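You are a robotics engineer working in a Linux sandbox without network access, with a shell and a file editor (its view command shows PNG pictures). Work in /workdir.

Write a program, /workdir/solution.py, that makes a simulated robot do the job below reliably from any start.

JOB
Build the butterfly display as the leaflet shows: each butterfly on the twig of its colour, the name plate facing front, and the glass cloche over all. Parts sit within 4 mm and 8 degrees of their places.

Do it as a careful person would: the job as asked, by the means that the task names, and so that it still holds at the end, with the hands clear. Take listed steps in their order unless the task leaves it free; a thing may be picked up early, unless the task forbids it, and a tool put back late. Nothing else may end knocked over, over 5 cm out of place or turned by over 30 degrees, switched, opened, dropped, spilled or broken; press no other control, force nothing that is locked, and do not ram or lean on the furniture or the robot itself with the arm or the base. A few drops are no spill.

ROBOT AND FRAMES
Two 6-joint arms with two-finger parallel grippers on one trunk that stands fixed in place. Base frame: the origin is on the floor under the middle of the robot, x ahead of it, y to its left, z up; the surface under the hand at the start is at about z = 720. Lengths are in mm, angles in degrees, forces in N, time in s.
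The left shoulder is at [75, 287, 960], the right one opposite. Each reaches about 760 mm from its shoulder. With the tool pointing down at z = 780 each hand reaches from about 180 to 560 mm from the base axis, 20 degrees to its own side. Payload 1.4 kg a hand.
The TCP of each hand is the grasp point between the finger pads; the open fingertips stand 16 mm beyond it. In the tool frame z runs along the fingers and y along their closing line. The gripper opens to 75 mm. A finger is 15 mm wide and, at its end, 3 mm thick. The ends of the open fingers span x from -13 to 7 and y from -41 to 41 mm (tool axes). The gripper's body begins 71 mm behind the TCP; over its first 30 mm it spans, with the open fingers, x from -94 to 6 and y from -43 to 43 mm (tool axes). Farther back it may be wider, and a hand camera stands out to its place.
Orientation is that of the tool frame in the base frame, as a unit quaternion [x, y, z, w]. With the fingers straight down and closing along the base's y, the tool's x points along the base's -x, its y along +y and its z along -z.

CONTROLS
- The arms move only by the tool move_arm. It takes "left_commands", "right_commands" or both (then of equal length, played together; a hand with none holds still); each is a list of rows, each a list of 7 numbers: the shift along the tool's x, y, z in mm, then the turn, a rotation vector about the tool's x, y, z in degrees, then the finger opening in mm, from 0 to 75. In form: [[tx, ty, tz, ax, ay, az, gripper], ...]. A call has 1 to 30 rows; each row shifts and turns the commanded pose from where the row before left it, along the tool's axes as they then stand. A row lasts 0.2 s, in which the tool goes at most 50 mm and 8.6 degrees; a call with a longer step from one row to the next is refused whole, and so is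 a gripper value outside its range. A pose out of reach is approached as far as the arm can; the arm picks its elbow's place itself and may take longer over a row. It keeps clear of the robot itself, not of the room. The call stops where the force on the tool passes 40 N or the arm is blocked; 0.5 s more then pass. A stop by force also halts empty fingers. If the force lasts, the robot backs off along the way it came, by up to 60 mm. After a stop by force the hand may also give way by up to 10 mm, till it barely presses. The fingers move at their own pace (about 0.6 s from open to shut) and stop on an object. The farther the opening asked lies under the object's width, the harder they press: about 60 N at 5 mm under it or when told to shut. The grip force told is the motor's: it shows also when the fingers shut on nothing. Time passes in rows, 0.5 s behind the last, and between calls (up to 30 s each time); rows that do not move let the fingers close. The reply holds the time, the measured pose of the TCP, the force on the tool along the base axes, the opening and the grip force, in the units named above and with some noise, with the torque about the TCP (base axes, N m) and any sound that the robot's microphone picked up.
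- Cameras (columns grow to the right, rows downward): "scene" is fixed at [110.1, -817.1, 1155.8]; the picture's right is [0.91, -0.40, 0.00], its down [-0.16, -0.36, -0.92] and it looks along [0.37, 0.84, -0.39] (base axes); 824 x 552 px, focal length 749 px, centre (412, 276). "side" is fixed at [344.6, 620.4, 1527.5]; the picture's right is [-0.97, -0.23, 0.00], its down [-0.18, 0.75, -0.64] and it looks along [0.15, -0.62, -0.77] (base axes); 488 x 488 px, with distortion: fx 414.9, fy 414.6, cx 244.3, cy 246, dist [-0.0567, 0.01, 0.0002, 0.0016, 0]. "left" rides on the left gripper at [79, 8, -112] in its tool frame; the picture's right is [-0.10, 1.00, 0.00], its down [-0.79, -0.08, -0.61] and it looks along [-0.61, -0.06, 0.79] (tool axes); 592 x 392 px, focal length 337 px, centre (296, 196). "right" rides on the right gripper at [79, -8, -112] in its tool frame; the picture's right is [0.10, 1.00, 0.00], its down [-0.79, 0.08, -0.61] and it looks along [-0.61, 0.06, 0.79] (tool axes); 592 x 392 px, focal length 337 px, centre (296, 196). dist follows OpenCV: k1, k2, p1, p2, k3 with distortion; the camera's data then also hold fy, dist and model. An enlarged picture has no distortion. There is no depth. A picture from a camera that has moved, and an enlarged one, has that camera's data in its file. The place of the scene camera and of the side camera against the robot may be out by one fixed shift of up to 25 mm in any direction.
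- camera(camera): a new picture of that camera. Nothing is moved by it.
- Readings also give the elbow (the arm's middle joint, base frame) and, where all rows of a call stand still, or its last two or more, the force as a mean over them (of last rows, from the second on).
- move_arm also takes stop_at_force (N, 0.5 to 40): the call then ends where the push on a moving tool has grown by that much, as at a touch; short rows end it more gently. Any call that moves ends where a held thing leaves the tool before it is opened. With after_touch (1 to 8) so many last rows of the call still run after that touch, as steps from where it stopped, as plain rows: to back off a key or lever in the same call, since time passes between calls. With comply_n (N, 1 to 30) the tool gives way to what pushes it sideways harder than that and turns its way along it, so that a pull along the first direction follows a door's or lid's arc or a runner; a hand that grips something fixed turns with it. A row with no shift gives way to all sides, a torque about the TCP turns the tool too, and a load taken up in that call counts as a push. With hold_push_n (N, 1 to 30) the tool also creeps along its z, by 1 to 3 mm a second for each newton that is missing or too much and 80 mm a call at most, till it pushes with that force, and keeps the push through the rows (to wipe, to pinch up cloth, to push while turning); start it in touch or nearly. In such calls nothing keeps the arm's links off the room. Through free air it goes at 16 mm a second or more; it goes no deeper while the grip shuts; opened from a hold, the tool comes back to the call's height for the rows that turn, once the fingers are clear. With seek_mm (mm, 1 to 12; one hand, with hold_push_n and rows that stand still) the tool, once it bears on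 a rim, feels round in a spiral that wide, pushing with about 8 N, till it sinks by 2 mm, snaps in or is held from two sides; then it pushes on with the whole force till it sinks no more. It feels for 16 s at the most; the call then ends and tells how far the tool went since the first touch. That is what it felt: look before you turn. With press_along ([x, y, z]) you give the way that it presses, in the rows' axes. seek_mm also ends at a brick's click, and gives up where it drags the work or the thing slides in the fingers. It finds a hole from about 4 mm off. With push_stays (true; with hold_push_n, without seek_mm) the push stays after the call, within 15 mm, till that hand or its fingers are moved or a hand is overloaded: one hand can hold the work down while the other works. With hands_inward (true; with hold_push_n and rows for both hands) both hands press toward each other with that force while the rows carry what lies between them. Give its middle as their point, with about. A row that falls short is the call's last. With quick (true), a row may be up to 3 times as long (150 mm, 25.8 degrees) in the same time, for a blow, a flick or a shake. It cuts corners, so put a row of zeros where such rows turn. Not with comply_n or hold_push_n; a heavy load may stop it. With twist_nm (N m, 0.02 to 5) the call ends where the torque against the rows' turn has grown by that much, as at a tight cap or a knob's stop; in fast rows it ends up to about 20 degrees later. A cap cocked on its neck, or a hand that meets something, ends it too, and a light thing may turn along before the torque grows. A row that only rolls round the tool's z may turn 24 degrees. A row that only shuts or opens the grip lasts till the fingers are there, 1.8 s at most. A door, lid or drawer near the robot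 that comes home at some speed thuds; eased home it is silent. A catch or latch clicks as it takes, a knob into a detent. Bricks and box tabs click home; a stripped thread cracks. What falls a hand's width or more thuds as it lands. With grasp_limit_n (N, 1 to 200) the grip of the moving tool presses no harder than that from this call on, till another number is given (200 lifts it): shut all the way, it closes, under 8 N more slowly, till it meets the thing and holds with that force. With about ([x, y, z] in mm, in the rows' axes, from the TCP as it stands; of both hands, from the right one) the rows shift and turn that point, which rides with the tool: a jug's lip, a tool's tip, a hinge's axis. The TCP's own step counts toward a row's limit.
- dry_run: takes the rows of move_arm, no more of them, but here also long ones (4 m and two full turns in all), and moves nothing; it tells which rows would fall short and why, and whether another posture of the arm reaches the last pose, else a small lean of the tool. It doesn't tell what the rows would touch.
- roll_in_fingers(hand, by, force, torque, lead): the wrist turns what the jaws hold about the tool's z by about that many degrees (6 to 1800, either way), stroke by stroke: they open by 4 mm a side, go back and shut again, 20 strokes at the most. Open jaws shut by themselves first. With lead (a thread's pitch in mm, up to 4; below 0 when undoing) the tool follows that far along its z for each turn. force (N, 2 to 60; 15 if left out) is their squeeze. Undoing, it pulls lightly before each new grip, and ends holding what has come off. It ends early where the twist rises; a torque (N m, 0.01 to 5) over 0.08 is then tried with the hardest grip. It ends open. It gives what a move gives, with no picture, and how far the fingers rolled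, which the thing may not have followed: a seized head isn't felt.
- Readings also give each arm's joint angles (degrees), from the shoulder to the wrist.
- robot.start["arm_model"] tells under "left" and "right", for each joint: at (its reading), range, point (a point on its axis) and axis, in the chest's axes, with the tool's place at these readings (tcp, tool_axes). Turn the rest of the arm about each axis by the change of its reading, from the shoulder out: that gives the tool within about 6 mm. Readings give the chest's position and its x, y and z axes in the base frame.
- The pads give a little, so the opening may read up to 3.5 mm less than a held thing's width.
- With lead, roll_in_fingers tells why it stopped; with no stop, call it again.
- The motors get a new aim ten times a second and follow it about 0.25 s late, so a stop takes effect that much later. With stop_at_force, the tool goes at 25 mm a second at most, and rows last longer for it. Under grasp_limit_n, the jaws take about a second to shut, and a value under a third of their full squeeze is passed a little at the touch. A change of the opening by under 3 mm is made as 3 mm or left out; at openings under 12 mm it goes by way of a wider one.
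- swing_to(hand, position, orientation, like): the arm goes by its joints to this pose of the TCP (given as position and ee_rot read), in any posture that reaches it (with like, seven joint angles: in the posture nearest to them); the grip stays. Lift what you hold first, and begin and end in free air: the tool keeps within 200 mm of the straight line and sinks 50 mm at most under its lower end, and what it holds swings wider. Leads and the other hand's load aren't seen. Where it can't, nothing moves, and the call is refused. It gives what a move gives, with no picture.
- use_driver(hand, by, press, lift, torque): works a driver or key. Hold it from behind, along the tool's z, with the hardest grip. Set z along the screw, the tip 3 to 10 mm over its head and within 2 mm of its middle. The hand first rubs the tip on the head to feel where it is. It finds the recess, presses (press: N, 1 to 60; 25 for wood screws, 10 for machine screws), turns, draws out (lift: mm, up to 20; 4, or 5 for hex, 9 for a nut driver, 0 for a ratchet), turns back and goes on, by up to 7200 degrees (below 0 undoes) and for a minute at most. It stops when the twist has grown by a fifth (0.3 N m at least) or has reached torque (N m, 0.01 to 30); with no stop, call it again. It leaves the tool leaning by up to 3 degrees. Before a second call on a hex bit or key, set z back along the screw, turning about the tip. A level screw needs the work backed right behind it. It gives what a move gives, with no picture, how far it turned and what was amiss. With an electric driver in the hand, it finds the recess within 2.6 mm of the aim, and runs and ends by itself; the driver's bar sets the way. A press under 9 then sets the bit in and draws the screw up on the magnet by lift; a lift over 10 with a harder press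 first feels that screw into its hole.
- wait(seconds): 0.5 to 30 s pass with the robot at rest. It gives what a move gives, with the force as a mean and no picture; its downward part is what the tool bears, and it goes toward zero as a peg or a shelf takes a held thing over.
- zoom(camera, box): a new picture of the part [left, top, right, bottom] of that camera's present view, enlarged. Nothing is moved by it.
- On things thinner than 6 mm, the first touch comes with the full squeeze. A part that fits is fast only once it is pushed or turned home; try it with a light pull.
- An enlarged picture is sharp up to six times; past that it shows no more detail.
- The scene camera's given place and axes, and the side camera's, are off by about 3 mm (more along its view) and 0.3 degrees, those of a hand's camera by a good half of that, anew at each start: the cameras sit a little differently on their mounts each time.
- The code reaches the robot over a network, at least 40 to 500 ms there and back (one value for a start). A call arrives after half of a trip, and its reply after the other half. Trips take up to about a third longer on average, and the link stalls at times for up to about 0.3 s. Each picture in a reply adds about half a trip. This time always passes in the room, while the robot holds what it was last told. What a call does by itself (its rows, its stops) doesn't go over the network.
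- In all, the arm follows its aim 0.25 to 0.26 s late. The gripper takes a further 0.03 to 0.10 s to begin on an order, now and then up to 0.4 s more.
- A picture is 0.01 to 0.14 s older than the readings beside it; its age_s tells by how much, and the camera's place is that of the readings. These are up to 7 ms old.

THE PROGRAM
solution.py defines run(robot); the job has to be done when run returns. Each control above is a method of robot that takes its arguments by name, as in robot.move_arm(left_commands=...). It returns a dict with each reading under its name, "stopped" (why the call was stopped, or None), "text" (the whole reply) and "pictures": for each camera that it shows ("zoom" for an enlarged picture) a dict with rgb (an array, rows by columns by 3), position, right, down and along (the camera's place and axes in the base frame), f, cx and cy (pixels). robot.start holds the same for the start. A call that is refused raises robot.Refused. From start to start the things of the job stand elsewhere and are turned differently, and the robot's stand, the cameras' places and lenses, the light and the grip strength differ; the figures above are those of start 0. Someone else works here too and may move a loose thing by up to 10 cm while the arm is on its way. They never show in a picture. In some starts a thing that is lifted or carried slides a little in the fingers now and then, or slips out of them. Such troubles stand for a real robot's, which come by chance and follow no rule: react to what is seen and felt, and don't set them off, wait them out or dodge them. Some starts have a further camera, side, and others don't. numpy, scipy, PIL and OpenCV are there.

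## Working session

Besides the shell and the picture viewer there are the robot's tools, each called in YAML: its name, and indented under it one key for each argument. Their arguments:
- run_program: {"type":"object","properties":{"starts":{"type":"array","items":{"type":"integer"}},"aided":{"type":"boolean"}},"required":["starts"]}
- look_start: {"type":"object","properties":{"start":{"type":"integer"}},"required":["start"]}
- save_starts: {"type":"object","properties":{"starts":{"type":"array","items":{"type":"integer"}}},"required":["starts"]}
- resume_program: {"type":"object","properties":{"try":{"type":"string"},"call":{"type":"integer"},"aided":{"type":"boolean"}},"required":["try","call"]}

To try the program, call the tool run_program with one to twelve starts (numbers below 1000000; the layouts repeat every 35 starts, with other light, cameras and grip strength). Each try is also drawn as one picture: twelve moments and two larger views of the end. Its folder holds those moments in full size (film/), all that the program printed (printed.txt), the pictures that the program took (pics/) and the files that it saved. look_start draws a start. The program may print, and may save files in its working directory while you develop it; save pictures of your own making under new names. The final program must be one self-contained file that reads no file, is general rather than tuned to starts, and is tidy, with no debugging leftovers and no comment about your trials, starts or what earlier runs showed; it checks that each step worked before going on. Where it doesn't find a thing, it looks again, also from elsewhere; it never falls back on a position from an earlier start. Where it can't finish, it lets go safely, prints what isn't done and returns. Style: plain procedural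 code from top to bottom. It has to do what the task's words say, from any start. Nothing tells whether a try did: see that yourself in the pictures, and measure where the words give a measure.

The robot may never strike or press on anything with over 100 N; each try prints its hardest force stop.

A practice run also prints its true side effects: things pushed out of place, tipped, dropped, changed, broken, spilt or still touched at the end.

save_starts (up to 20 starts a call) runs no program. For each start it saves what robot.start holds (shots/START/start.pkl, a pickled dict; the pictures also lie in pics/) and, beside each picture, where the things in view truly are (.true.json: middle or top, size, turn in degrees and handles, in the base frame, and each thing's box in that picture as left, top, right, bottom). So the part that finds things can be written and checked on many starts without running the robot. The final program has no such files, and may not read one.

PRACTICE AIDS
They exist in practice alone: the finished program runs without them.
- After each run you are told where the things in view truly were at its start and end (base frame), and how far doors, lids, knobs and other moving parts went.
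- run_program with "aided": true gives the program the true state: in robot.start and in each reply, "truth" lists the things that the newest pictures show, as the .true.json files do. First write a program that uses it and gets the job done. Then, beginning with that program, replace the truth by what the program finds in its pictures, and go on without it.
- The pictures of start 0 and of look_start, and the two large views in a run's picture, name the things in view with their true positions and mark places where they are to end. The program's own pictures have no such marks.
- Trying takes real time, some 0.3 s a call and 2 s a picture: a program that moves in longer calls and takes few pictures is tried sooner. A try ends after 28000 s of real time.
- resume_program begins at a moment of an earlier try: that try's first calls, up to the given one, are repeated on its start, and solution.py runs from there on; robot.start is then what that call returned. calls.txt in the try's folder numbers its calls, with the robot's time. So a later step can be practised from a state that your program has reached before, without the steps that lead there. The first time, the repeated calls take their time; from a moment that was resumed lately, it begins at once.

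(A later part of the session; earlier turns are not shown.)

```bash
cd /workdir && cat src/c_vision.py src/d_motion.py
```

```text
# ------------------------------------------------------------------ vision

# hue, half width of hue, least and most saturation, least and most brightness
COLOURS = {
    "moss": (76, 18, 0.40, 0.85, 0.15, 0.9), "green": (115, 22, 0.45, 1, 0.15, 1),
    "teal": (175, 20, 0.40, 1, 0.12, 1), "blue": (227, 16, 0.50, 1, 0.15, 1),
    "purple": (273, 18, 0.38, 1, 0.12, 1), "pink": (340, 14, 0.25, 0.62, 0.3, 1),
    "red": (4, 10, 0.64, 1, 0.15, 1), "orange": (25, 7, 0.74, 1, 0.33, 1),
    "yellow": (47, 8, 0.62, 1, 0.25, 1), "gold": (40, 6, 0.6, 0.9, 0.2, 0.85),
    "olive": (42, 10, 0.45, 0.8, 0.12, 0.6), "brown": (24, 5, 0.53, 0.88, 0.08, 0.48),
    "bark": (27, 7, 0.33, 0.62, 0.1, 0.55), "twig": (27, 7, 0.33, 0.62, 0.1, 0.55),
    "wood": (31, 6, 0.38, 0.7, 0.25, 1), "white": (30, 180, 0, 0.17, 0.35, 1),
    "stem": (35, 25, 0.08, 0.42, 0.2, 1), "pin": (30, 180, 0, 0.4, 0.1, 1),
    "shell": (43, 6, 0.62, 0.9, 0.25, 1), "mahogany": (16, 8, 0.4, 0.85, 0.08, 0.6),
    "wing": (30, 180, 0, 0.45, 0, 0.5),
    "black": (30, 180, 0, 1, 0, 0.2),
}
MOSS_RGB = np.array([0.37, 0.42, 0.215])


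def picture_from(shot, pose, balance, blockers):
    rgb = cv2.GaussianBlur(shot["rgb"].astype(np.float32), (0, 0), 0.8) * np.float32(balance / 255)
    return dict(rgb=rgb, log=np.log(rgb + 0.04), pose=pose, f=shot["f"], blockers=blockers,
                centre=np.array([shot["cx"], shot["cy"]]) - 0.5, maps={})


def project(picture, points):
    local = (points - picture["pose"][:3, 3]) @ picture["pose"][:3, :3]
    return local[..., :2] / np.maximum(local[..., 2:], 1) * picture["f"] + picture["centre"]


def rays(picture, pixels):
    flat = (np.asarray(pixels) - picture["centre"]) / picture["f"]
    return unit(np.c_[flat, np.ones(len(flat))] @ picture["pose"][:3, :3].T)


def inside(picture, pixels, border=2):
    size = np.array(picture["rgb"].shape[1::-1])
    return ((pixels > border) & (pixels < size - 1 - border)).all(axis=-1)


def sample(image, pixels):
    """The image's values at an array of rows by columns of pixel positions."""
    return cv2.remap(image, pixels.astype(np.float32), None, cv2.INTER_LINEAR,
                     borderMode=cv2.BORDER_REPLICATE)


def likeness(picture, colour, blur=0):
    """For each pixel, from 0 to 1, how well it matches a colour."""
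    maps = picture["maps"]
    if (colour, blur) not in maps:
        if blur:
            maps[colour, blur] = cv2.blur(likeness(picture, colour), (2 * blur + 1, 2 * blur + 1))
        elif colour == "rim":
            green, size = picture["log"][..., 1] - picture["log"][..., 0], int(picture["f"] / 100) * 2 + 5
            ridge = cv2.morphologyEx(cv2.GaussianBlur(green, (0, 0), 0.8), cv2.MORPH_TOPHAT,
                                     cv2.getStructuringElement(cv2.MORPH_ELLIPSE, (size, size)))
            maps[colour, blur] = np.tanh(np.maximum(ridge - 0.025, 0) / 0.08)
        else:
            hue, saturation, value = cv2.split(cv2.cvtColor(picture["rgb"], cv2.COLOR_RGB2HSV))
            middle, width, pale, deep, dark, bright = COLOURS[colour]
            misses = [(np.abs(wrap(hue - middle)) - width) / (0.5 * width), (pale - saturation) / 0.08,
                      (saturation - deep) / 0.08, (dark - value) / 0.07, (np.minimum(value, 1) - bright) / 0.12]
            maps[colour, blur] = np.clip(1 - np.max(misses, axis=0), 0, 1)
    return maps[colour, blur]


def hidden(eye, points, blockers):
    """Which points cannot be seen from the eye because of (piece, pose) blockers."""
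    blocked = np.zeros(len(points), bool)
    balls = np.array([pose @ piece["middle"] for piece, pose in blockers]).reshape(-1, 4)[:, :3] - eye
    sizes = np.array([piece["size"] for piece, _ in blockers])
    along = unit(points - eye) @ balls.T
    crossed = (norm(balls) ** 2 - along ** 2 < sizes ** 2) & (along - sizes < norm(points - eye)[:, None])
    for index in np.flatnonzero(crossed.any(axis=0)):
        (piece, pose), near = blockers[index], np.flatnonzero(crossed[:, index] & ~blocked)
        normals = piece["planes"][:, :3] @ pose[:3, :3].T
        offsets = piece["planes"][:, 3] + 0.25 - normals @ pose[:3, 3]
        start, end = points[near] @ normals.T + offsets, normals @ eye + offsets
        share = start / (start - end + 1e-9)
        enters = np.where(start > 0, np.where(end > 0, 2, share), 0).max(axis=1)
        leaves = np.where((start <= 0) & (end > 0), share, 1).min(axis=1)
        blocked[near] = enters < leaves
    return blocked


def outline(picture, name, pose, blockers):
    """The visible silhouette samples of a shape's pieces: place, tangent, outward, piece."""
    model, eye = SHAPES[name], picture["pose"][:3, 3]
    edges, owners = model["edges"], model["edges_owner"]
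    view = apply(inv(pose), eye) - edges[:, :3]
    first, second = np.sum(edges[:, 6:9] * view, axis=1), np.sum(edges[:, 9:] * view, axis=1)
    keep = np.flatnonzero((first * second < 0) & np.isfinite(model["rough"][owners]))
    keep = keep[inside(picture, project(picture, apply(pose, edges[keep, :3])))]
    keep = keep[~hidden(eye, apply(pose, edges[keep, :3]),
                        placed_pieces(name, pose) + blockers + picture["blockers"])]
    outward = edges[keep, 6:9] * np.abs(second[keep, None]) + edges[keep, 9:] * np.abs(first[keep, None])
    return edges[keep, :3], edges[keep, 3:6], unit(outward), owners[keep]


def find_edges(picture, points, tangents, outward, colours, reach):
    """Searches across each silhouette sample, reach mm each way, for the edge in the picture.

    Gives the normals of the planes through the eye and those edges, and their strengths.
    """
    eye, pixels = picture["pose"][:3, 3], project(picture, points)
    across = np.cross(tangents, points - eye)
    across = unit(across * np.sign(np.sum(across * outward, axis=1))[:, None])
    normals = unit(project(picture, points + 0.05 * across) - pixels)
    spans = np.clip(reach * picture["f"] / norm(points - eye), 2, 40)[:, None]
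    steps = np.arange(-int(spans.max()) - 4, int(spans.max()) + 5)
    line = pixels[:, None] + steps[:, None] * normals[:, None]
    profile = sample(picture["log"], line)
    change = profile[:, 4:-2] - profile[:, 2:-4]
    grey = change.mean(axis=2)
    contrast = np.hypot(grey, 1.5 * norm(change - grey[..., None]))
    strength = np.zeros_like(contrast)
    for colour in set(colours):
        rows = colours == colour
        if colour == "hole":
            contrast[rows] = np.maximum(grey[rows], 0)
            match = 1.0
        elif colour == "rim":
            contrast[rows] = sample(likeness(picture, colour, 1), line[rows])[:, 3:-3] / 3
            match = 1.0
        else:
            like = sample(likeness(picture, colour), line[rows])
            match = (0.2 + 0.8 * np.maximum(like[:, :-6], like[:, 1:-5])) * (1 - 0.6 * like[:, 6:])
        strength[rows] = match * contrast[rows] / (contrast[rows] + 0.15)
    before, at, after = contrast[:, :-2], contrast[:, 1:-1], contrast[:, 2:]
    strength = strength[:, 1:-1] * ((at >= before) & (at > after))
    strength *= np.abs(steps[4:-4]) <= spans
    best = np.arange(len(points)), (strength * (1 - 0.4 * (steps[4:-4] / spans) ** 2)).argmax(axis=1)
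    fine = (before - after)[best] / np.minimum(2 * (before - 2 * at + after)[best], -1e-6)
    found = pixels + (steps[4:-4][best[1]] + np.clip(fine, -0.5, 0.5))[:, None] * normals
    planes = unit(np.cross(rays(picture, found), tangents))
    return planes, strength[best] * inside(picture, found)


def moved(pose, step, centre):
    """The pose shifted and turned about a centre; step holds mm and degrees, table axes."""
    rotation = turn(step[..., 3:])
    return frame(rotation, centre - (rotation @ centre[..., None])[..., 0] + step[..., :3]) @ pose


def fit_edges(pictures, bodies, blockers=(), reaches=(2.5, 1.5, 0.8, 0.6), slack=(0.7, 0.12)):
    """Fits the bodies' poses, and the cameras' within their slack, to the edges seen.

    A body holds name, pose and doubt (mm, degrees). It gets the new pose, and as
    support the share of its outline that was found. Gives the cameras' poses and
    the information matrix.
    """
    pictures = [dict(picture) for picture in pictures]
    movers = bodies + pictures
    doubts = [body["doubt"] for body in bodies] + [slack] * len(pictures)
    prior = np.concatenate([np.repeat(doubt, 6 // len(doubt)) for doubt in doubts]) ** -2.0
    total, outlines = np.zeros(len(prior)), {}
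    for index, reach in enumerate(reaches):
        found = {}
        for (i, body), (k, picture) in itertools.product(enumerate(bodies), enumerate(pictures)):
            if index % 2 == 0:
                others = [piece for other in bodies if other is not body
                          for piece in placed_pieces(other["name"], other["pose"])]
                outlines[i, k] = outline(picture, body["name"], body["pose"], others + list(blockers))
            points, tangents, outward, owners = outlines[i, k]
            if len(points) > 3:
                model, axes = SHAPES[body["name"]], body["pose"][:3, :3].T
                planes, strength = find_edges(picture, apply(body["pose"], points), tangents @ axes,
                                              outward @ axes, model["colours"][owners],
                                              reach + model["rough"][owners])
                found[i, len(bodies) + k] = (points, planes @ picture["pose"][:3, :3], strength,
                                             model["rough"][owners])
        for _ in range(3):
            centres = [apply(body["pose"], SHAPES[body["name"]]["middle"]) for body in bodies]
            centres += [picture["pose"][:3, 3] for picture in pictures]
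            matrix, vector, counts = np.diag(prior), prior * total, np.zeros((len(bodies), 2))
            for (i, k), (points, planes, strength, rough) in found.items():
                points, planes = apply(movers[i]["pose"], points), planes @ movers[k]["pose"][:3, :3].T
                misses = np.sum(planes * (points - centres[k]), axis=1)
                grain = 0.2 + rough + 0.5 * norm(centres[i] - centres[k]) / movers[k]["f"]
                weights = strength / (1 + (misses / np.maximum(0.3 * reach, 0.6 * grain)) ** 2) / grain ** 2
                slopes = np.zeros((len(points), len(prior)))
                for mover, sign in ((i, 1), (k, -1)):
                    slopes[:, 6 * mover:6 * mover + 6] = sign * np.c_[
                        planes, np.radians(np.cross(points - centres[mover], planes))]
                matrix, vector = matrix + slopes.T * weights @ slopes, vector + slopes.T @ (weights * misses)
                counts[i] += np.sum((strength > 0.15) & (np.abs(misses) < 1.5 * grain)), len(points)
            step = -np.linalg.solve(matrix, vector)
            total += step
            for mover, part, centre in zip(movers, step.reshape(-1, 6), centres):
                mover["pose"] = moved(mover["pose"], part, centre)
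    for body, (good, count) in zip(bodies, counts):
        body["support"] = good / (count + 10)
    return [picture["pose"] for picture in pictures], matrix


def telling_spots(model):
    """Skin samples, about as many of each piece with a telling colour: place, normal, weight."""
    chosen = []
    for index, piece in enumerate(model["pieces"]):
        if piece["colour"] not in UNTELLING:
            own = np.flatnonzero(model["skin_owner"] == index)
            chosen += list(RANDOM.permutation(own)[:100 if index == 0 else 25 if piece["colour"] in FAINT else 50])
    return np.c_[model["skin"][chosen], np.ones(len(chosen))], model["colours"][model["skin_owner"][chosen]]


RANDOM = np.random.default_rng(0)
UNTELLING = (None, "hole", "pin", "twig", "wing")
FAINT = ("stem", "wood", "olive", "black")
SPOTS = {name: telling_spots(model) for name, model in SHAPES.items()}
SPOTS["cloche"] = np.c_[ring(81.75, 0.5, sides=150), np.tile((0, 0, 1, 1), (150, 1))], np.full(150, "rim")


def spots_in_sight(picture, name, pose, blockers):
    """The spots that are in sight, and some beside the outline that count against a colour."""
    (spots, colours), eye = SPOTS[name], picture["pose"][:3, 3]
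    seen = ~hidden(eye, apply(pose, spots[:, :3]), placed_pieces(name, pose) + blockers + picture["blockers"])
    points, tangents, outward, owners = outline(picture, name, pose, blockers)
    shades, view = SHAPES[name]["colours"][owners], unit(apply(inv(pose), eye) - points)
    beside = points + 2 * unit(outward - view * np.sum(outward * view, axis=1)[:, None])
    halo = RANDOM.permutation(np.flatnonzero(~np.isin(shades, [*UNTELLING[1:], "rim"])))[:seen.sum() // 3]
    return (np.r_[spots[seen], np.c_[beside, view, -np.ones(len(view))][halo]],
            np.r_[colours[seen], shades[halo]])


def colour_tallies(pictures, spot_sets, poses, blur):
    """For each colour and pose, how many spots agree with the pictures and how many are seen."""
    tallies, axes = {}, np.swapaxes(poses[:, :3, :3], 1, 2)
    for picture, (spots, colours) in zip(pictures, spot_sets):
        points = spots[:, :3] @ axes + poses[:, None, :3, 3]
        view, pixels = picture["pose"][:3, 3] - points, project(picture, points)
        facing = np.clip(3 * np.einsum("...i,...i", unit(view), spots[:, 3:6] @ axes), 0, 1)
        weights = spots[:, 6] * facing * inside(picture, pixels)
        size = int(blur * picture["f"] / norm(picture["pose"][:3, 3] - poses[0, :3, 3]))
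        for colour in set(colours):
            rows = colours == colour
            agreed = sample(likeness(picture, colour, size), pixels[:, rows]) * weights[:, rows]
            tallies[colour] = tallies.get(colour, 0) + np.array([agreed, np.maximum(weights[:, rows], 0)]).sum(axis=2)
    return tallies


def colour_scores(pictures, spot_sets, poses, blur):
    """For each pose, up to 1, how well the colours in the pictures agree with the spots."""
    agreed, seen = sum(colour_tallies(pictures, spot_sets, poses, blur).values(), np.zeros((2, len(poses))))
    return agreed / (seen + 8)


def search(pictures, name, seeds, doubt, blockers=None, rounds=7, count=400):
    """Improves poses by trial: copies the best ones with ever smaller random changes.

    doubt gives the first changes in mm and degrees. With blockers the seeds lie
    close together, and only what is in sight at the first counts. Gives pose and score.
    """
    spot_sets = [SPOTS[name] if blockers is None else spots_in_sight(picture, name, seeds[0], blockers)
                 for picture in pictures]
    poses, spread = np.asarray(seeds), np.repeat(doubt, 6 // len(doubt))
    middle = np.r_[SHAPES[name]["middle"], 1]
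    for index in range(rounds + 1):
        scores = colour_scores(pictures, spot_sets, poses, 2.0 if index < 4 else 0.7)
        if blockers is not None:
            strays = np.c_[((poses - seeds[0]) @ middle)[:, :3], turn_of(poses @ inv(seeds[0]))]
            scores -= 0.006 * norm(strays / spread) ** 2
        best = poses[np.argsort(-scores)[:count // 16]]
        parents = best[RANDOM.integers(len(best), size=count)]
        steps = RANDOM.normal(size=(count, 6)) * spread * 0.7 ** index
        poses = np.concatenate([best, moved(parents, steps, (parents @ middle)[:, :3])])
    return best[0], scores.max()


# ------------------------------------------------------------------ motion

REST = np.array([0.0, -8.0, 78.0, 70.0, 0.0, 0.0])
OPEN, ARMS_APART = 75.0, 30.0


def reading_of(reply, hand):
    return frame(Rotation.from_quat(reply[hand + "_ee_rot"]).as_matrix(), reply[hand + "_position"])


def camera_of(shot):
    return frame(np.array([shot["right"], shot["down"], shot["along"]]).T, shot["position"])


def new_arm(start, hand):
    reading, shot = reading_of(start, hand), start["pictures"][hand]
    lens = inv(reading) @ camera_of(shot)
    return dict(hand=hand, command=reading, joints=joints_for(hand, reading), play=0.0,
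                offsets=np.zeros(6), mount=shift(0, 0, -MOSS_HEIGHT), lens=lens, camera=lens,
                f=shot["f"], centre=np.array([shot["cx"], shot["cy"]]), balance=np.ones(3),
                size=np.array(shot["rgb"].shape[1::-1]), opening=OPEN, width=start[hand + "_width"],
                holds=None, held=None, gripped=0.0, load=0.0)


def other_arm(cell, arm):
    return cell["arms"][OTHER[arm["hand"]]]


def tool_of(arm):
    return true_tool(arm, arm["joints"])


def held_pose(arm):
    return tool_of(arm) @ arm["held"]


def send(cell, arm, poses, speed=1.0, **options):
    """Commands a run of poses in the robot's frame; tells whether the call was stopped."""
    rows = []
    for pose in poses:
        step = inv(arm["command"]) @ pose
        count = int(max(norm(step[:3, 3]) / 48, norm(turn_of(step)) / 8.3) / speed) + 1
        for index in range(count):
            row = inv(between(np.eye(4), step, index / count)) @ between(np.eye(4), step, (index + 1) / count)
            rows.append([*map(float, row[:3, 3]), *map(float, turn_of(row)), float(arm["opening"])])
        arm["command"] = pose
    for first in range(0, len(rows), 30):
        reply = cell["robot"].move_arm(**{arm["hand"] + "_commands": rows[first:first + 30]}, **options)
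        for hand, each in cell["arms"].items():
            joints = joints_for(hand, reading_of(reply, hand))
            play = np.clip(each["play"] + each["joints"][0] - joints[0], -FIRST_JOINT_PLAY, FIRST_JOINT_PLAY)
            each.update(joints=joints, play=play, width=reply[hand + "_width"])
        if reply["stopped"]:
            break
    reading = reading_of(reply, arm["hand"])
    lag = inv(reading) @ arm["command"]
    if reply["stopped"] or norm(lag[:3, 3]) > 25 or norm(turn_of(lag)) > 5:
        arm["command"] = reading
    return bool(reply["stopped"])


def set_fingers(cell, arm, opening, **options):
    arm["opening"] = opening
    send(cell, arm, [arm["command"]] * 2, **options)


def nudge(cell, arm, pose, share=1.0, speed=0.5, **options):
    """Moves straight by a share of the way from where the tool is to a pose."""
    joints = joints_for(arm["hand"], arm["command"]) + share * (motor_joints(arm, pose) - arm["joints"])
    if not joint_room(joints) > -3:
        raise Trouble("a pose is out of the %s arm's reach" % arm["hand"])
    return send(cell, arm, [links(arm["hand"], joints)[-1]], speed, **options)


def settle(cell, arm, pose, within=0.8, tries=5):
    """Nudges the tool until the readings put it at a pose."""
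    for index in range(tries):
        error = inv(tool_of(arm)) @ pose
        if norm(error[:3, 3]) < within and norm(turn_of(error)) < within + 0.5:
            break
        nudge(cell, arm, pose, 1.0 if index == 0 else 0.8)


def sheet(corner, across, up, spacing=14):
    """Points over a parallelogram."""
    u, v = (np.linspace(0, 1, int(norm(np.array(side)) / spacing) + 2) for side in (across, up))
    return (np.array(corner) + u[:, None, None] * np.array(across) + v[:, None] * np.array(up)).reshape(-1, 3)


BEAM = np.r_[sheet((160, -485, 825), (0, 970, 0), (0, 0, 70)), sheet((100, -485, 895), (0, 970, 0), (60, 0, 0))]
LEAFLET = sheet((172, -200, TABLE), (0, 800, 0), (120, 0, 280), 20)


def obstacles(cell, arm, without=(), other_at=None):
    """Points on all that this arm must not touch, highest first; each with a margin.

    The other arm counts as standing at the joint angles other_at, if they are given.
    """
    groups = [(apply(arm["mount"], BEAM), 12), (LEAFLET, 8)]
    for name, pose in cell["poses"].items():
        if name not in without:
            groups.append((apply(pose, SHAPES[name]["cloud"]), 4 if name == "cloche" else 0))
    if "cloche" not in cell["poses"] and not any(each["holds"] == "cloche" for each in cell["arms"].values()):
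        groups.append((sheet((-60, 180, 178), (230, 0, 0), (0, 340, 0)), 4))
    if other_at is not None:
        groups += [(apply(pose, piece["skin"][:, :3]), ARMS_APART)
                   for piece, pose in carried_pieces(other_arm(cell, arm), other_at)]
    cloud = np.concatenate([np.c_[points, np.full(len(points), margin)] for points, margin in groups])
    return cloud[np.argsort(-cloud[:, 2])].T.copy()


def carried_pieces(arm, joints):
    pieces = arm_pieces(arm, joints, max(arm["width"], arm["opening"]))
    if arm["holds"]:
        pieces.append((SHAPES[arm["holds"]]["hull"], true_tool(arm, joints) @ arm["held"]))
    return pieces


def floor_under(points):
    on_tray = (np.abs(points[..., 0] + 16) < 152) & (np.abs(points[..., 1] - 3) < 439)
    return np.where(on_tray, TRAY - 0.5, TABLE)


def clearance(pieces, cloud, enough, floor=True):
    """The least gap between (piece, pose) pairs and a cloud or the floor, up to enough."""
    least = enough
    for piece, pose in pieces:
        corners = apply(pose, piece["corners"])
        low, high = corners.min(axis=0) - enough - ARMS_APART, corners.max(axis=0) + enough + ARMS_APART
        if floor:
            least = min(least, (corners[:, 2] - floor_under(corners)).min())
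        near = cloud[:, np.searchsorted(-cloud[2], -high[2]):np.searchsorted(-cloud[2], -low[2])]
        near = near[:, (near[0] > low[0]) & (near[0] < high[0]) & (near[1] > low[1]) & (near[1] < high[1])]
        if near.size:
            local = (near[:3].T - pose[:3, 3]) @ pose[:3, :3]
            least = min(least, -(depth_in(piece, local) + near[3]).max())
    return least


def leg(arm, start, end, spacing):
    """Joint angles from start to end, so that no part of the hand moves farther between two."""
    count = int(np.abs(end - start) @ (8, 7, 6, 4, 3, 2) / spacing) + 2
    return np.linspace(start, end, count)


def route(arm, goal, cloud):
    """Corners of a way in joint angles that stays clear, lifted as far as it has to be."""
    start = arm["joints"]
    gaps = [clearance(carried_pieces(arm, joints), cloud, 14) - 1 for joints in (start, goal)]

    def is_clear(corners):
        for begin, end in zip(corners, corners[1:]):
            for joints in leg(arm, begin, end, 14):
                ramps = [gap + 0.02 * (np.abs(joints - near) @ (8, 7, 6, 4, 3, 2))
                         for gap, near in zip(gaps, (start, goal))]
                if joint_room(joints) < -2 or clearance(carried_pieces(arm, joints), cloud, 14) < min(13, *ramps):
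                    return False
        return True

    def lifted(joints, lift):
        return np.clip(joints + lift * np.array([0, -1, 0, 0.3, 0, 0]), JOINT_LOW + 1, JOINT_HIGH - 1)

    lifts = sorted(itertools.product((0, 6, 12, 20, 30), repeat=2), key=sum)
    ways = [[lifted(start, first), lifted(goal, last)] for first, last in lifts]
    ways += [[first, REST, last] for first, last in ways]
    ways += [[first, (first + last) / 2 + RANDOM.normal(size=6) * 18, last] for first, last in ways[:25] * 6]
    for way in ways:
        corners = [start] + [joints for joints in way if np.abs(joints - start).max() > 0
                             and np.abs(joints - goal).max() > 0] + [goal]
        if is_clear(corners):
            return corners
    return None


def stand_back(cell, arm):
    """Takes an empty hand to its resting place, if there is a way."""
    if not arm["holds"] and np.abs(arm["joints"] - REST).max() > 5:
        corners = route(arm, REST, obstacles(cell, arm, other_at=other_arm(cell, arm)["joints"]))
        if corners is not None:
            follow(cell, arm, corners)


def try_travel(cell, arm, goal):
    """Takes the arm to these joint angles, if there is a way; the other arm makes room."""
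    other = other_arm(cell, arm)
    cloud = obstacles(cell, arm, other_at=other["joints"])
    crowded = clearance(carried_pieces(arm, goal), cloud[:, cloud[3] == ARMS_APART], 30, False) < 30
    corners = None if crowded and not other["holds"] else route(arm, goal, cloud)
    if corners is None and not other["holds"]:
        stand_back(cell, other)
        corners = route(arm, goal, obstacles(cell, arm, other_at=other["joints"]))
    if corners is not None:
        follow(cell, arm, corners)
    return corners is not None


def travel(cell, arm, goal):
    if not try_travel(cell, arm, goal):
        raise Trouble("there is no clear way for the %s arm" % arm["hand"])


def follow(cell, arm, corners):
    poses, speed = [], 0.5 if arm["load"] else 0.95
    for begin, end in zip(corners, corners[1:]):
        fine = links(arm["hand"], np.linspace(begin, end, 40))[-1]
        steps = inv(fine[:-1]) @ fine[1:]
        rows = np.cumsum(np.r_[0, np.maximum(norm(steps[:, :3, 3]) / 48, norm(turn_of(steps)) / 8.3)]) / speed
        count = int(rows[-1] * 1.03) + 1
        marks = np.r_[0.4, np.arange(1, count + 1) - 0.4, count, count] / count
        shares = np.interp(np.sort(marks) * rows[-1], rows, np.linspace(0, 1, 40))
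        poses += list(links(arm["hand"], begin + shares[:, None] * (end - begin))[-1])
    if send(cell, arm, poses[:-1]):
        raise Trouble("the %s arm was stopped on its way" % arm["hand"])
```

```bash
cd /workdir && cat src/e_looking.py src/f_finding.py
```

```text
# ----------------------------------------------------------------- looking

def photograph(cell, arm, point, radius):
    """A picture by this hand's camera, enlarged to a ball round a point."""
    local = apply(inv(tool_of(arm) @ arm["camera"]), point)
    half = np.clip(radius * arm["f"] / max(local[2], 1) / arm["size"][1], 1 / 12, 0.5) * arm["size"]
    middle = np.clip(arm["centre"] + arm["f"] * local[:2] / max(local[2], 1), half, arm["size"] - half)
    reply = cell["robot"].zoom(camera=arm["hand"], box=[*map(float, middle - half), *map(float, middle + half)])
    shot = reply["pictures"]["zoom"]
    joints = joints_for(arm["hand"], camera_of(shot) @ inv(arm["lens"]))
    tool, other = true_tool(arm, joints), other_arm(cell, arm)
    blockers = [(piece, tool @ place) for piece, place in hand_pieces(arm["width"])[:8]]
    blockers += arm_pieces(other, other["joints"], other["width"])
    picture = picture_from(shot, tool @ arm["camera"], arm["balance"], blockers)
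    return dict(picture, joints=joints, play=arm["play"])


def standing_pieces(cell, without=()):
    """The pieces of all things at rest that can hide something."""
    return [piece for name, pose in cell["poses"].items() if name not in without
            for piece in placed_pieces(name, pose)]


def viewpoints(arm, point, distances, pitches):
    """Reachable joint angles that show a point beyond the fingertips, with the camera's places."""
    yaw, pitch, distance = (grid.ravel() for grid in
                            np.meshgrid(np.arange(-120, 121, 12.0), pitches, distances))
    tools = pointing(yaw, pitch)
    cameras = tools @ arm["camera"]
    eyes = point - distance[:, None] * (cameras[:, :3, :3] @ unit(np.array([0, -0.3, 1])))
    tools[:, :3, 3] = eyes - cameras[:, :3, 3]
    joints = rough_joints(arm, tools)
    reachable = joint_room(joints) > 4
    return joints[reachable], eyes[reachable]


def go_to_best(cell, arm, joints, costs, gap=25):
    """Travels to the cheapest of these postures that is clear; gives its index."""
    other = other_arm(cell, arm)
    cloud = obstacles(cell, arm, other_at=other["joints"] if other["holds"] else REST)
    clear = (index for index in np.argsort(costs) if clearance(carried_pieces(arm, joints[index]), cloud, gap) >= gap)
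    for index in itertools.islice(clear, 8):
        if try_travel(cell, arm, joints[index]):
            return index
    raise Trouble("the %s hand finds no place to look from" % arm["hand"])


def look_at(cell, arm, point, radius, count, distances, side=np.zeros(3)):
    """Pictures of a ball round a point, from directions that differ well and lie toward a side."""
    pictures, other = [], other_arm(cell, arm)
    if norm(tool_of(other)[:2, 3] - point[:2]) < 300:
        stand_back(cell, other)
    joints, eyes = viewpoints(arm, point, distances, (-8, 4, 14, 24, 34))
    blind = hidden(point, eyes, [(piece, pose) for piece, pose in standing_pieces(cell)
                                 if depth_in(piece, apply(inv(pose), [point]))[0] < -3])
    for _ in range(count):
        costs = (np.abs(joints - arm["joints"]).max(axis=1) / 8 + norm(eyes - point) / 12 + 25 * blind
                 - 70 * np.minimum(unit(eyes - point) @ side, 0.6))
        for picture in pictures:
            apart = np.degrees(np.arccos(np.clip(unit(eyes - point) @ unit(picture["pose"][:3, 3] - point), -1, 1)))
            costs += np.maximum(40 - apart, 0) ** 2 / 20
        go_to_best(cell, arm, joints, costs)
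        pictures.append(photograph(cell, arm, point, radius))
    return pictures


def blobs(picture, colour, least):
    """Rays to the patches of a colour, largest first, with their areas in square radians."""
    mask = (likeness(picture, colour, 1) > 0.5).astype(np.uint8)
    _, _, stats, middles = cv2.connectedComponentsWithStats(mask)
    areas = stats[1:, cv2.CC_STAT_AREA] / picture["f"] ** 2
    order = [index for index in np.argsort(-areas) if areas[index] > least]
    return rays(picture, middles[1:][order]), areas[order]


def sight_base(picture, guess, doubt):
    """The base's pose in one picture, with the weights of its six values; None if unsure."""
    for _ in range(3):
        body = dict(name="base", pose=search([picture], "base", [guess], doubt, [])[0], doubt=(20, 10))
        fit_edges([picture], [body], reaches=(5, 4, 3, 2))
        turns = body["pose"] @ spin(2, np.arange(0, 360, 1.5))
        body["pose"] = turns[colour_scores([picture], [SPOTS["base"]], turns, 2).argmax()]
        _, matrix = fit_edges([picture], [body], reaches=(4, 3, 2.5, 1.5, 1, 0.7), slack=(0.4, 0.04))
        if body["support"] > 0.72:
            return body["pose"], np.linalg.cholesky(inv(inv(matrix)[:6, :6])).T
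    return None


def find_base(cell):
    """Looks over the table for the moss and makes the base's frame the table frame."""
    for point, hand in itertools.product(((490, -50, 0), (430, 100, 0), (520, -200, 0)), HANDS[::-1]):
        arm, point = cell["arms"][hand], np.array(point, float)
        joints, eyes = viewpoints(arm, point, (360, 390), (4, 16))
        travel(cell, arm, joints[np.abs(joints - REST).max(axis=1).argmin()])
        picture = photograph(cell, arm, point, 190)
        eye = picture["pose"][:3, 3]
        for ray in blobs(picture, "moss", 0.01)[0][:3]:
            middle = eye - ray * eye[2] / ray[2]
            sighting = sight_base(photograph(cell, arm, middle, 100), shift(middle), (12, 2))
            if sighting:
                base = shift(sighting[0][:2, 3].tolist() + [0]) @ spin(2, heading(sighting[0][:, 0]))
                for each in cell["arms"].values():
                    each["mount"] = inv(base) @ each["mount"]
                cell["poses"].update(base=np.eye(4), tray=np.eye(4))
                return
        travel(cell, arm, REST)
    raise Trouble("the base was not found")


def calibrate(cell, arm):
    """Fits the arm's mounting, joint offsets and camera to pictures of the base."""
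    start, values, sightings, used, greens = dict(arm), np.zeros(18), [], [], []
    doubts, middle = np.repeat([25, 2, 1.5, 1.5, 1.5, 0.2], 3), SHAPES["base"]["middle"]
    shoulder = shift(SHOULDER[arm["hand"]])

    def tuned(values):
        return dict(mount=start["mount"] @ shoulder @ twist(values[:6]) @ inv(shoulder),
                    offsets=values[6:12], camera=arm["lens"] @ twist(values[12:]))

    def residuals(values):
        joints, play, seen, weights = map(np.array, zip(*sightings))
        trial = dict(arm, play=play, **tuned(values))
        bases = true_tool(trial, joints) @ trial["camera"] @ seen
        errors = np.c_[bases[:, :3, :3] @ middle + bases[:, :3, 3] - middle, turn_of(bases)]
        return np.r_[(weights @ errors[..., None]).ravel(), values / doubts]

    while len(sightings) < 10:
        if len(used) > 18:
            raise Trouble("the %s camera does not see the base well" % arm["hand"])
        early = len(sightings) < 2
        joints, eyes = viewpoints(arm, np.zeros(3), (330, 400) if early else (250, 320, 400), (-8, 4, 16, 28, 38))
        tips = true_tool(arm, joints)[:, 2, 3]
        costs = np.abs(joints - arm["joints"]).max(axis=1) / 8 + 1000 * (tips < (150 if early else 100))
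        if used:
            costs -= np.min([norm((joints - each) * (2, 1, 1, 1, 1, 0.5)) for each in used], axis=0)
        used.append(joints[go_to_best(cell, arm, joints, costs, 50 if early else 25)])
        picture = photograph(cell, arm, np.zeros(3), 130 if early else 95)
        sighting = sight_base(picture, np.eye(4), (15, 2) if len(sightings) < 3 else (5, 1))
        if sighting:
            sightings.append((picture["joints"], picture["play"], inv(picture["pose"]) @ sighting[0], sighting[1]))
            values = least_squares(residuals, values, 4, 2.5)
            arm.update(tuned(values))
            moss = project(picture, apply(sighting[0], ring(55, 0)))
            greens.append(np.median(sample(picture["rgb"], moss[None])[0], axis=0))
    arm["balance"] = MOSS_RGB / np.median(greens, axis=0)


# ----------------------------------------------------------------- finding

BUTTERFLIES = [colour + " butterfly" for colour in (*LOWER_SLEEVES, *UPPER_SLEEVES)]
KEY_COLOURS = {"lower branch": ("green", "blue", "orange"), "upper branch": ("purple", "teal", "pink"),
               "toadstool": ("red",), "snail": ("shell",), "fir cone": ("brown",), "name plate": ("gold",),
               **{name: (name.split()[0], "brown") for name in BUTTERFLIES}}
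LEFT_PLACES = [(60, 180), (-130, 190), (-140, 380), (-40, 480)]
RIGHT_PLACES = [(-110, -30), (0, -170), (-50, -330)]
ALL_PLACES = [(x, y) for x in (-150, 50) for y in range(-400, 501, 180)]
LIKELY, SURE = 0.38, 0.55
STANDING = (3, 3, 1, 0.1, 0.1, 0.1)
FRONT = np.array([-1.0, 0.0, 0.0])
HOLDERS = {"name plate": shift([(-140, 0, -31)]),
           **dict.fromkeys(BUTTERFLIES, shift([(x, y + step, -31.4) for x, y in RACKS for step in (-75, 0, 75)]))}
ATTITUDES = frame(Rotation.random(900, 0).as_matrix())
UPRIGHTS = spin(2, np.arange(0, 360, 10.0))
STABLE_TILTS = {"fir cone": (0, 90), "snail": (0, 90), "toadstool": (0, 76, 156)}


def attitudes_of(name):
    """Sets of attitudes in which a part may lie."""
    if name in STABLE_TILTS:
        return [UPRIGHTS @ spin(1, tilt) for tilt in STABLE_TILTS[name]]
    return [UPRIGHTS, ATTITUDES]


def plausibility(name, pose):
    """Below 1 for a pose in which a part would not rest by itself."""
    unsteady = min(abs(tilt_of(pose) - tilt) for tilt in STABLE_TILTS.get(name, [tilt_of(pose)]))
    return np.interp(unsteady, (15, 35), (1, 0.75))


def middle_of(name, pose):
    return apply(pose, SHAPES[name]["middle"])


def in_sight(picture, points, blockers=()):
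    seen = inside(picture, project(picture, points))
    seen[seen] = ~hidden(picture["pose"][:3, 3], points[seen], [*picture["blockers"], *blockers])
    return seen


def height_over_floor(name, poses):
    corners = SHAPES[name]["hull"]["corners"] @ np.swapaxes(poses[..., :3, :3], -1, -2) + poses[..., None, :3, 3]
    return (corners[..., 2] - floor_under(corners)).min(axis=-1)


def glimpses(pictures, colour, size, known):
    """Points at which patches of a colour, about size mm across, line up in the pictures."""
    heights, lines = np.arange(-42, 150, 2.0), []
    alike = [(pose @ piece["middle"])[:3] for name, place in known.items()
             for piece, pose in placed_pieces(name, place) if piece["colour"] == colour]
    for picture in pictures:
        eye = picture["pose"][:3, 3]
        for ray, area in zip(*blobs(picture, colour, (0.3 * size / eye[2]) ** 2)):
            explained = any(norm(np.cross(point - eye, ray)) < 7 for point in alike)
            if ray[2] < -0.3 and area < (2 * size / eye[2]) ** 2 and not explained:
                lines.append(eye + np.outer((heights - eye[2]) / ray[2], ray))
    if not lines:
        return []
    points = np.concatenate(lines[:300])
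    agreed, count = np.zeros(len(points)), np.full(len(points), 1.0)
    for picture in pictures:
        pixels, seen = project(picture, points)[None], in_sight(picture, points)
        blur = int(0.25 * size * picture["f"] / picture["pose"][2, 3])
        near, wide = (sample(likeness(picture, colour, each), pixels)[0] for each in (blur, 6 * blur + 3))
        agreed, count = agreed + seen * (near - wide), count + seen
    scores = (agreed / count * (np.abs(points[:, 0] + 10) < 280) * (np.abs(points[:, 1]) < 650)
              * ((points[:, 2] < 45) | (norm(points[:, :2]) < 110)))
    chosen = []
    for index in np.argsort(-scores)[:1500]:
        point = points[index]
        if scores[index] > 0.1 and len(chosen) < 6 and all(norm(point - each) > size for each in chosen):
            if all(norm(apply(pose, SHAPES[name]["cloud"]) - point).min() > 6
                   for name, pose in known.items() if name != "tray"):
                chosen.append(point)
    return chosen


def rating_of(pictures, body, blockers):
    """From 0 to 1, how well the pictures bear out a fitted body's outline and each of its colours."""
    spot_sets = [spots_in_sight(picture, body["name"], body["pose"], blockers) for picture in pictures]
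    tallies = colour_tallies(pictures, spot_sets, body["pose"][None], 0.5)
    shares = [(max(agreed[0], 0) + 3) / (seen[0] + 5) for colour, (agreed, seen) in tallies.items()
              if colour not in FAINT] or [0.6]
    return np.sqrt(np.exp(np.mean(np.log(shares))) * body["support"])


def match(cell, pictures, name, pose, doubt, host=None):
    """Fits a part near a pose to the pictures, and with it the thing that it goes on.

    Gives the part's pose and a rating from 0 to 1.
    """
    blockers, fits = standing_pieces(cell, [name]), []
    for start in (pose, search(pictures, name, [pose], doubt, blockers)[0]):
        bodies = [dict(name=name, pose=start, doubt=doubt)]
        if host:
            bodies.append(dict(name=host, pose=cell["poses"][host], doubt=(1, 0.3 if host == "base" else 1.5)))
        cameras, _ = fit_edges(pictures, bodies, standing_pieces(cell, [name, host]), slack=(0.9, 0.15))
        views = [dict(picture, pose=camera) for picture, camera in zip(pictures, cameras)]
        fits.append((rating_of(views, bodies[0], blockers) * plausibility(name, bodies[0]["pose"]), bodies))
    rating, bodies = max(fits, key=lambda fit: fit[0])
    if host and bodies[1]["support"] > 0.3:
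        cell["poses"][host] = bodies[1]["pose"]
    return bodies[0]["pose"], rating


def follow_leads(cell, pictures, name, leads):
    """The poses that (point, seed poses) leads come to, with their ratings, best first."""
    found = []
    for point, seeds in leads:
        views = [picture for picture in pictures if in_sight(picture, point[None])[0]]
        views = sorted(views, key=lambda view: norm(view["pose"][:3, 3] - point))[:4]
        heights = height_over_floor(name, seeds)
        seeds = seeds[(heights > -8) & ((heights < 20) | (norm(point[:2]) < 110))]
        if len(seeds) and views:
            doubt = (2, 8) if len(seeds) > 1 else (1, 2)
            found.append((*search(views, name, seeds, doubt, rounds=5, count=160), views))
    found = sorted(found, key=lambda guess: -guess[1])[:5]
    return sorted((match(cell, views, name, pose, (2, 6)) for pose, _, views in found), key=lambda guess: -guess[1])


def guesses(cell, pictures, name):
    """Poses that a part may have anywhere in these pictures, with their ratings, best first."""
    if name == "cloche":
        return [cloche_guess(cell, pictures)]
    found = follow_leads(cell, pictures, name, [(middle_of(name, pose), pose[None]) for pose in HOLDERS.get(name, ())])
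    known = {other: pose for other, pose in cell["poses"].items() if other not in (name, "cloche")}
    for colour in KEY_COLOURS[name]:
        if found and found[0][1] > 0.68:
            break
        corners = np.concatenate([piece["corners"] for piece in SHAPES[name]["pieces"] if piece["colour"] == colour])
        key, size = (corners.min(axis=0) + corners.max(axis=0)) / 2, min(np.ptp(corners, axis=0).max(), 25)
        leads = [(point, shift(point) @ turns @ shift(-key))
                 for point in glimpses(pictures, colour, size, known) for turns in attitudes_of(name)]
        found = sorted(found + follow_leads(cell, pictures, name, leads), key=lambda guess: -guess[1])
    return found


def cloche_guess(cell, pictures):
    """The pose of the cloche upright on the tray, found by its rim, and its rating."""
    places = shift(sheet((-150, 100, TRAY), (330, 0, 0), (0, 430, 0), 4))
    scores = colour_scores(pictures, [SPOTS["cloche"]] * len(pictures), places, 3)
    pose, _ = search(pictures, "cloche", places[np.argsort(-scores)[:25]], (2, 2, 0.5, 0, 0, 0))
    return match(cell, pictures, "cloche", pose, STANDING)


def nearer_arm(cell, point):
    return min(cell["arms"].values(), key=lambda arm: norm(apply(arm["mount"], SHOULDER[arm["hand"]]) - point))


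def survey(cell, places, count, side=np.zeros(3)):
    """Wide pictures of these places on the table."""
    pictures = []
    for place in places:
        point = np.r_[place, -20.0]
        pictures += look_at(cell, nearer_arm(cell, point), point, 150, count, (340, 400), side)
    return pictures


def take_stock(cell):
    """Looks over the tray and notes where each part lies, or seems to."""
    pictures = survey(cell, LEFT_PLACES, 2)
    pose, rating = cloche_guess(cell, pictures)
    if rating > SURE - 0.1:
        cell["poses"]["cloche"] = pose
    pictures += survey(cell, RIGHT_PLACES, 2, FRONT)
    for name in sorted(KEY_COLOURS, key=lambda name: name in RINGS):
        for pose, rating in guesses(cell, pictures, name)[:1]:
            if rating > LIKELY:
                cell["poses"][name] = pose


def inspect(cell, name, pose):
    """Looks closely at a place where a part should be; tells whether it is there."""
    point = middle_of(name, pose)
    arm, side = nearer_arm(cell, point), pose[:3, :3] @ FRONT * (name in HOLDERS)
    if name == "cloche":
        pictures = look_at(cell, arm, pose[:3, 3], 105, 3, (300, 350, 400))
    else:
        pictures = look_at(cell, arm, point, SHAPES[name]["radius"] + 25, 2, (200, 250, 320),
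                           -side if side[2] < -0.4 else side)
    host = SEATS[name][0]
    near = host in cell["poses"] and norm(seat_of(cell, name)[:3, 3] - pose[:3, 3]) < 15
    found = match(cell, pictures, name, pose, STANDING if name == "cloche" else (2, 5), host if near else None)
    if found[1] < 0.7 and not (near and found[1] > SURE):
        found = max([found] + guesses(cell, pictures, name), key=lambda guess: guess[1])
    sure = found[1] > SURE - 0.1 * (name == "cloche")
    if sure:
        cell["poses"][name] = found[0]
    return sure


def locate(cell, name):
    """Makes sure where a part lies: where it was last seen, else round there, else anywhere."""
    if name in cell["poses"]:
        last = cell["poses"].pop(name)
        cell["hints"][name] = middle_of(name, last)[:2]
        if inspect(cell, name, last):
            return
    hint = cell["hints"].get(name, (-40, -250 if name in HOLDERS else 300))
    for place in [hint] + sorted(ALL_PLACES, key=lambda place: norm(np.subtract(place, hint))):
        for pose, rating in guesses(cell, survey(cell, [place], 3), name)[:2]:
            if rating > LIKELY and inspect(cell, name, pose):
                return
    raise Trouble("it was not found")
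```

```bash
cd /workdir && cat src/g_planning.py
```

```text
# ---------------------------------------------------------------- planning

def grips_for(*holds):
    """Ways to hold a part, from (point, width, fingertips' reach past it, cost, headings, pitches)."""
    rows = np.array([(*point, width, bite, cost + abs(pitch) / 15, yaw, pitch)
                     for point, width, bite, cost, headings, pitches in holds
                     for yaw in headings for pitch in pitches], float)
    width, bite, cost, yaw, pitch = rows[:, 3:].T
    return dict(tools=shift(rows[:, :3]) @ pointing(yaw, pitch) @ shift(np.outer(bite - 16, UP)),
                widths=width, costs=cost)


def sleeve_holds(sleeves):
    return [((*polar(radius, angle), top - 5), 12.2, 3, 6 * (radius > 0), range(0, 360, 15), range(-135, 136, 15))
            for radius, angle, top in sleeves.values()]


AROUND, LEANS, FINE_LEANS = range(0, 360, 10), range(-130, 131, 10), range(-130, 131, 5)
GRIPS = {
    "fir cone": grips_for(((0, 0, 23), 20.6, 5, 0, AROUND, LEANS)),
    "toadstool": grips_for(((0, 0, 33), 25, 5, 0, AROUND, LEANS),
                           ((0, 0, 17), 12.5, 3, 0, AROUND, [*range(-170, -89, 10), *range(90, 181, 10)])),
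    "snail": grips_for(((0, 0, 20), 20, 4, 0, AROUND, LEANS)),
    "name plate": grips_for(((0, 0, 22), 5, 5, 0, (90, -90), FINE_LEANS),
                            ((0, 0, 20), 56, -1, 8, (0, 180), FINE_LEANS),
                            ((0, 0, 20), 56, -4, 9, (0, 180), FINE_LEANS)),
    "lower branch": grips_for(((0, 0, 52), 27, 8, 0, AROUND, LEANS), *sleeve_holds(LOWER_SLEEVES)),
    "upper branch": grips_for(((0, 0, 47), 19, 5, 2, AROUND, LEANS), *sleeve_holds(UPPER_SLEEVES)),
    "cloche": grips_for(((0, 0, 202), 26, 7, 0, AROUND, range(-90, 91, 5))),
    **dict.fromkeys(BUTTERFLIES, grips_for(*[
        ((0, 0, height), 12, bite, cost + extra, headings, FINE_LEANS)
        for height, bite, cost in ((17, 2, 0), (18.5, 2, 1), (18, 0, 2))
        for headings, extra in (((90, -90), 0), ((79, 101, -79, -101), 1.5), ((0, 12, -12, 180, 168, -168), 6))])),
}
# what each part sits on, where on that, and how deep it goes in
SEATS = {
    **{name: ("base", shift(*at, -8), 8) for name, at in RINGS.items()},
    "name plate": ("base", shift(SLOT_X, 0, -8), 8),
    "lower branch": ("base", shift(TRUNK_X, 0, -13.3), 13.3),
    "upper branch": ("lower branch", shift(0, 0, 50.2), 13.8),
    **{colour + " butterfly": (host, shift(*polar(radius, angle), top - 12), 12)
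       for host, sleeves in (("lower branch", LOWER_SLEEVES), ("upper branch", UPPER_SLEEVES))
       for colour, (radius, angle, top) in sleeves.items()},
    "cloche": ("base", shift(0, 0, -12), 12),
}
ROUND = (*RINGS, "cloche")
LYING_TILT = {"lower branch": 35, "upper branch": 0, "fir cone": 90, "snail": 90, "toadstool": 76}
# the holders on the tray that take each part, and the steps in degrees in which it fits them
SOCKETS = {"name plate": (HOLDERS["name plate"], 180),
           **dict.fromkeys(STANDS, (shift([(*at, -32) for at in STANDS.values()]), 90)),
           **{name: (HOLDERS[name], 20) for name in BUTTERFLIES}}
HAND_CORNERS = np.concatenate([apply(place, piece["corners"]) for piece, place in hand_pieces(30)])
BACK_OFF, LIFT, CLOCHE_LIFT, SPARE_OPENING = 45.0, 35.0, 200.0, 14.0
TIGHTEST, NEVER = -2.5, -999.0


def seat_of(cell, name):
    host, place, _ = SEATS[name]
    return cell["poses"][host] @ place


def holder_of(cell, name):
    return next((arm for arm in cell["arms"].values() if arm["holds"] == name), None)


def reach_merits(cell, name, pose, tools):
    """For each hand and grip, 0 or less: how far the joints stay from their limits at this pose."""
    tools = pose @ tools
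    above = np.flatnonzero((tools[:, 2, :3] @ HAND_CORNERS.T).min(axis=1) + tools[:, 2, 3] > TABLE)
    lift = shift(0, 0, CLOCHE_LIFT if name == "cloche" else LIFT)
    stages = np.array([tools[above], tools[above] @ shift(0, 0, -BACK_OFF), lift @ tools[above]])
    merits = np.full((2, len(tools)), NEVER)
    for side, hand in enumerate(HANDS):
        room = joint_room(rough_joints(cell["arms"][hand], stages)).min(axis=0)
        merits[side, above] = np.where(room > 1, np.minimum(room, 12) - 12, NEVER)
    return merits


def fits_hand(name, tool, width):
    """Whether the shut hand touches a part only with its pads."""
    own = apply(inv(tool), SHAPES[name]["cloud"])
    return all(depth_in(piece, own - place[:3, 3]).max() < -0.1 for piece, place in hand_pieces(width + 2))


def gap_at(arm, tool, width, cloud):
    """The least gap round the shut hand at a pose, and round the open hand on its way there."""
    gap = 6.0
    for back, spare in ((0, 0), (0, SPARE_OPENING), (BACK_OFF / 3, SPARE_OPENING), (BACK_OFF, SPARE_OPENING)):
        if gap > TIGHTEST:
            pieces = arm_pieces(arm, motor_joints(arm, tool @ shift(0, 0, -back)), width + spare)
            gap = min(gap, clearance(pieces if spare else pieces[:8], cloud, 6))
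    return gap


def rocked(pose, yaws, tilts, yaw_cost):
    """A butterfly's pose turned on its pin and tipped toward the robot, each with its cost."""
    return [(shift(pose[:3, 3]) @ shift(0, 0, 10) @ spin(1, -tilt) @ shift(0, 0, -10) @ frame(pose[:3, :3])
             @ spin(2, yaw), yaw_cost * abs(yaw) + 1.5 * tilt) for yaw in yaws for tilt in tilts]


def starts_for(name, pose):
    """The poses that the grip may be aimed at, each with its cost."""
    return rocked(pose, (0,), (0, 4), 0) if name in BUTTERFLIES and tilt_of(pose) < 15 else [(pose, 0)]


def ends_for(name, seat):
    """The poses in which a part may go into its seat, each with its cost."""
    if name in BUTTERFLIES:
        return rocked(seat, (0, -3, 3), (0, 2), 1.2)
    return [(pose, 0) for pose in (seat @ UPRIGHTS if name in ROUND else [seat])]


def free_spots(cloud, radius):
    """Up to eight points of the tray, well apart, with more than this radius free round them."""
    spots, found = sheet((-150, -420, 0), (270, 0, 0), (0, 840, 0), 15), []
    free = cKDTree(cloud[:2, (cloud[2] < 100) & (cloud[2] > TRAY + 1)].T).query(spots[:, :2])[0]
    while len(found) < 8 and free.max() > radius:
        found.append(spots[free.argmax()])
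        free[norm(spots - found[-1]) < 90] = 0
    return found


def stopovers(cell, name, pose, cloud):
    """Where a part can be set down to be gripped anew: free holders and free places on the tray."""
    others = np.array([middle_of(other, place)[:2] for other, place in cell["poses"].items() if other != name])
    holders, step = SOCKETS.get(name, ((), 360))
    found = [place @ spin(2, yaw) for place in holders if norm(others - place[:2, 3]).min() > 40
             for yaw in range(0, 360, step)]
    attitudes = [frame(pose[:3, :3])] if name not in HOLDERS or tilt_of(pose) > 45 else []
    attitudes += [spin(1, LYING_TILT[name])] if name in LYING_TILT else []
    for spot in free_spots(cloud, SHAPES[name]["radius"] + 3):
        for attitude, yaw in itertools.product(attitudes, range(0, 360, 20)):
            placed = shift(spot) @ spin(2, yaw) @ attitude @ shift(-SHAPES[name]["middle"])
            found.append(shift(0, 0, -height_over_floor(name, placed)) @ placed)
    return [(pose, 0) for pose in found]


def best_chain(merits, stages):
    """The best (from pose, to pose, grip) moves through stages of poses, with their merit."""
    totals, choices = np.zeros(len(stages[0])), []
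    for here, there in zip(stages, stages[1:]):
        held = totals[:, None] + merits[here]
        placed = held.max(axis=0) + merits[there]
        grips, totals = placed.argmax(axis=1), placed.max(axis=1)
        choices.append((here, there, held[:, grips].argmax(axis=0), grips))
    index, chain = totals.argmax(), []
    for here, there, origins, grips in choices[::-1]:
        chain.insert(0, (here[origins[index]], there[index], grips[index]))
        index = origins[index]
    return totals.max(), chain


def plan(cell, name, regrip=False):
    """The next move of a part: into its seat, or to a stopover if no one grip will do."""
    cloud, holder = obstacles(cell, cell["arms"]["left"], [name]), holder_of(cell, name)
    tools, widths, costs = (GRIPS[name][key] for key in ("tools", "widths", "costs"))
    if holder:
        tools, widths, costs = np.r_[[inv(holder["held"])], tools], np.r_[holder["width"], widths], np.r_[0, costs]
    now = held_pose(holder) if holder else cell["poses"][name]
    poses, merits, checked = [], np.zeros((0, 2 * len(tools)), np.float32), set()

    def add(options):
        nonlocal merits
        poses.extend(pose for pose, _ in options)
        rows = [(reach_merits(cell, name, pose, tools) - cost - costs / 2).ravel() for pose, cost in options]
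        merits = np.vstack([merits, *rows], dtype=np.float32)
        return np.arange(len(poses) - len(options), len(poses))

    def check(row, column):
        side, grip = divmod(column, len(tools))
        checked.add((row, column))
        if not (holder and grip == 0) and not fits_hand(name, tools[grip], widths[grip]):
            merits[:, [grip, grip + len(tools)]] = NEVER
            return False
        gap = gap_at(cell["arms"][HANDS[side]], poses[row] @ tools[grip], widths[grip], cloud)
        merits[row, column] += 1 - 0.4 * (6 - gap) ** 2 + 8 * min(gap, 0) if gap > TIGHTEST else NEVER
        return gap > TIGHTEST

    def solve(stages):
        for effort in range(2500):
            merit, chain = best_chain(merits, stages)
            fresh = [(row, grip) for *rows, grip in chain for row in rows if (row, grip) not in checked]
            if merit < NEVER / 2 or not fresh:
                return merit - 20 * len(chain), chain
            if all(check(row, grip) for row, grip in fresh):
                for row, grip in fresh:
                    merits[row, grip] += effort / 100
        return NEVER, []

    starts, ends = add(starts_for(name, now)), add(ends_for(name, seat_of(cell, name)))
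    if holder:
        column = HANDS.index(holder["hand"]) * len(tools)
        merits[:, len(tools) - column] = merits[starts] = NEVER
        merits[0, column] = 0
        checked.add((0, column))
    merit, chain = (NEVER, []) if regrip else solve([starts, ends])
    if merit < -55 and not (merit > NEVER / 2 and (holder or name in HOLDERS)):
        stops = add(stopovers(cell, name, now, cloud))
        if holder:
            merits[stops, len(tools) - column] = NEVER
        for count in (1, 2):
            if len(stops) and merit < -55 - 45 * (count - 1):
                merit, chain = max((merit, chain), solve([starts] + [stops] * count + [ends]))
        if holder and len(stops) and merit < NEVER / 2:
            merit, chain = solve([starts, stops])
    if merit < NEVER / 2:
        raise Trouble("no grip reaches both the part and its seat")
    start, end, column = chain[0]
    side, grip = divmod(column, len(tools))
    return dict(hand=HANDS[side], tool=tools[grip], width=widths[grip], start=poses[start], end=poses[end],
                final=end in ends, merit=merit)
```

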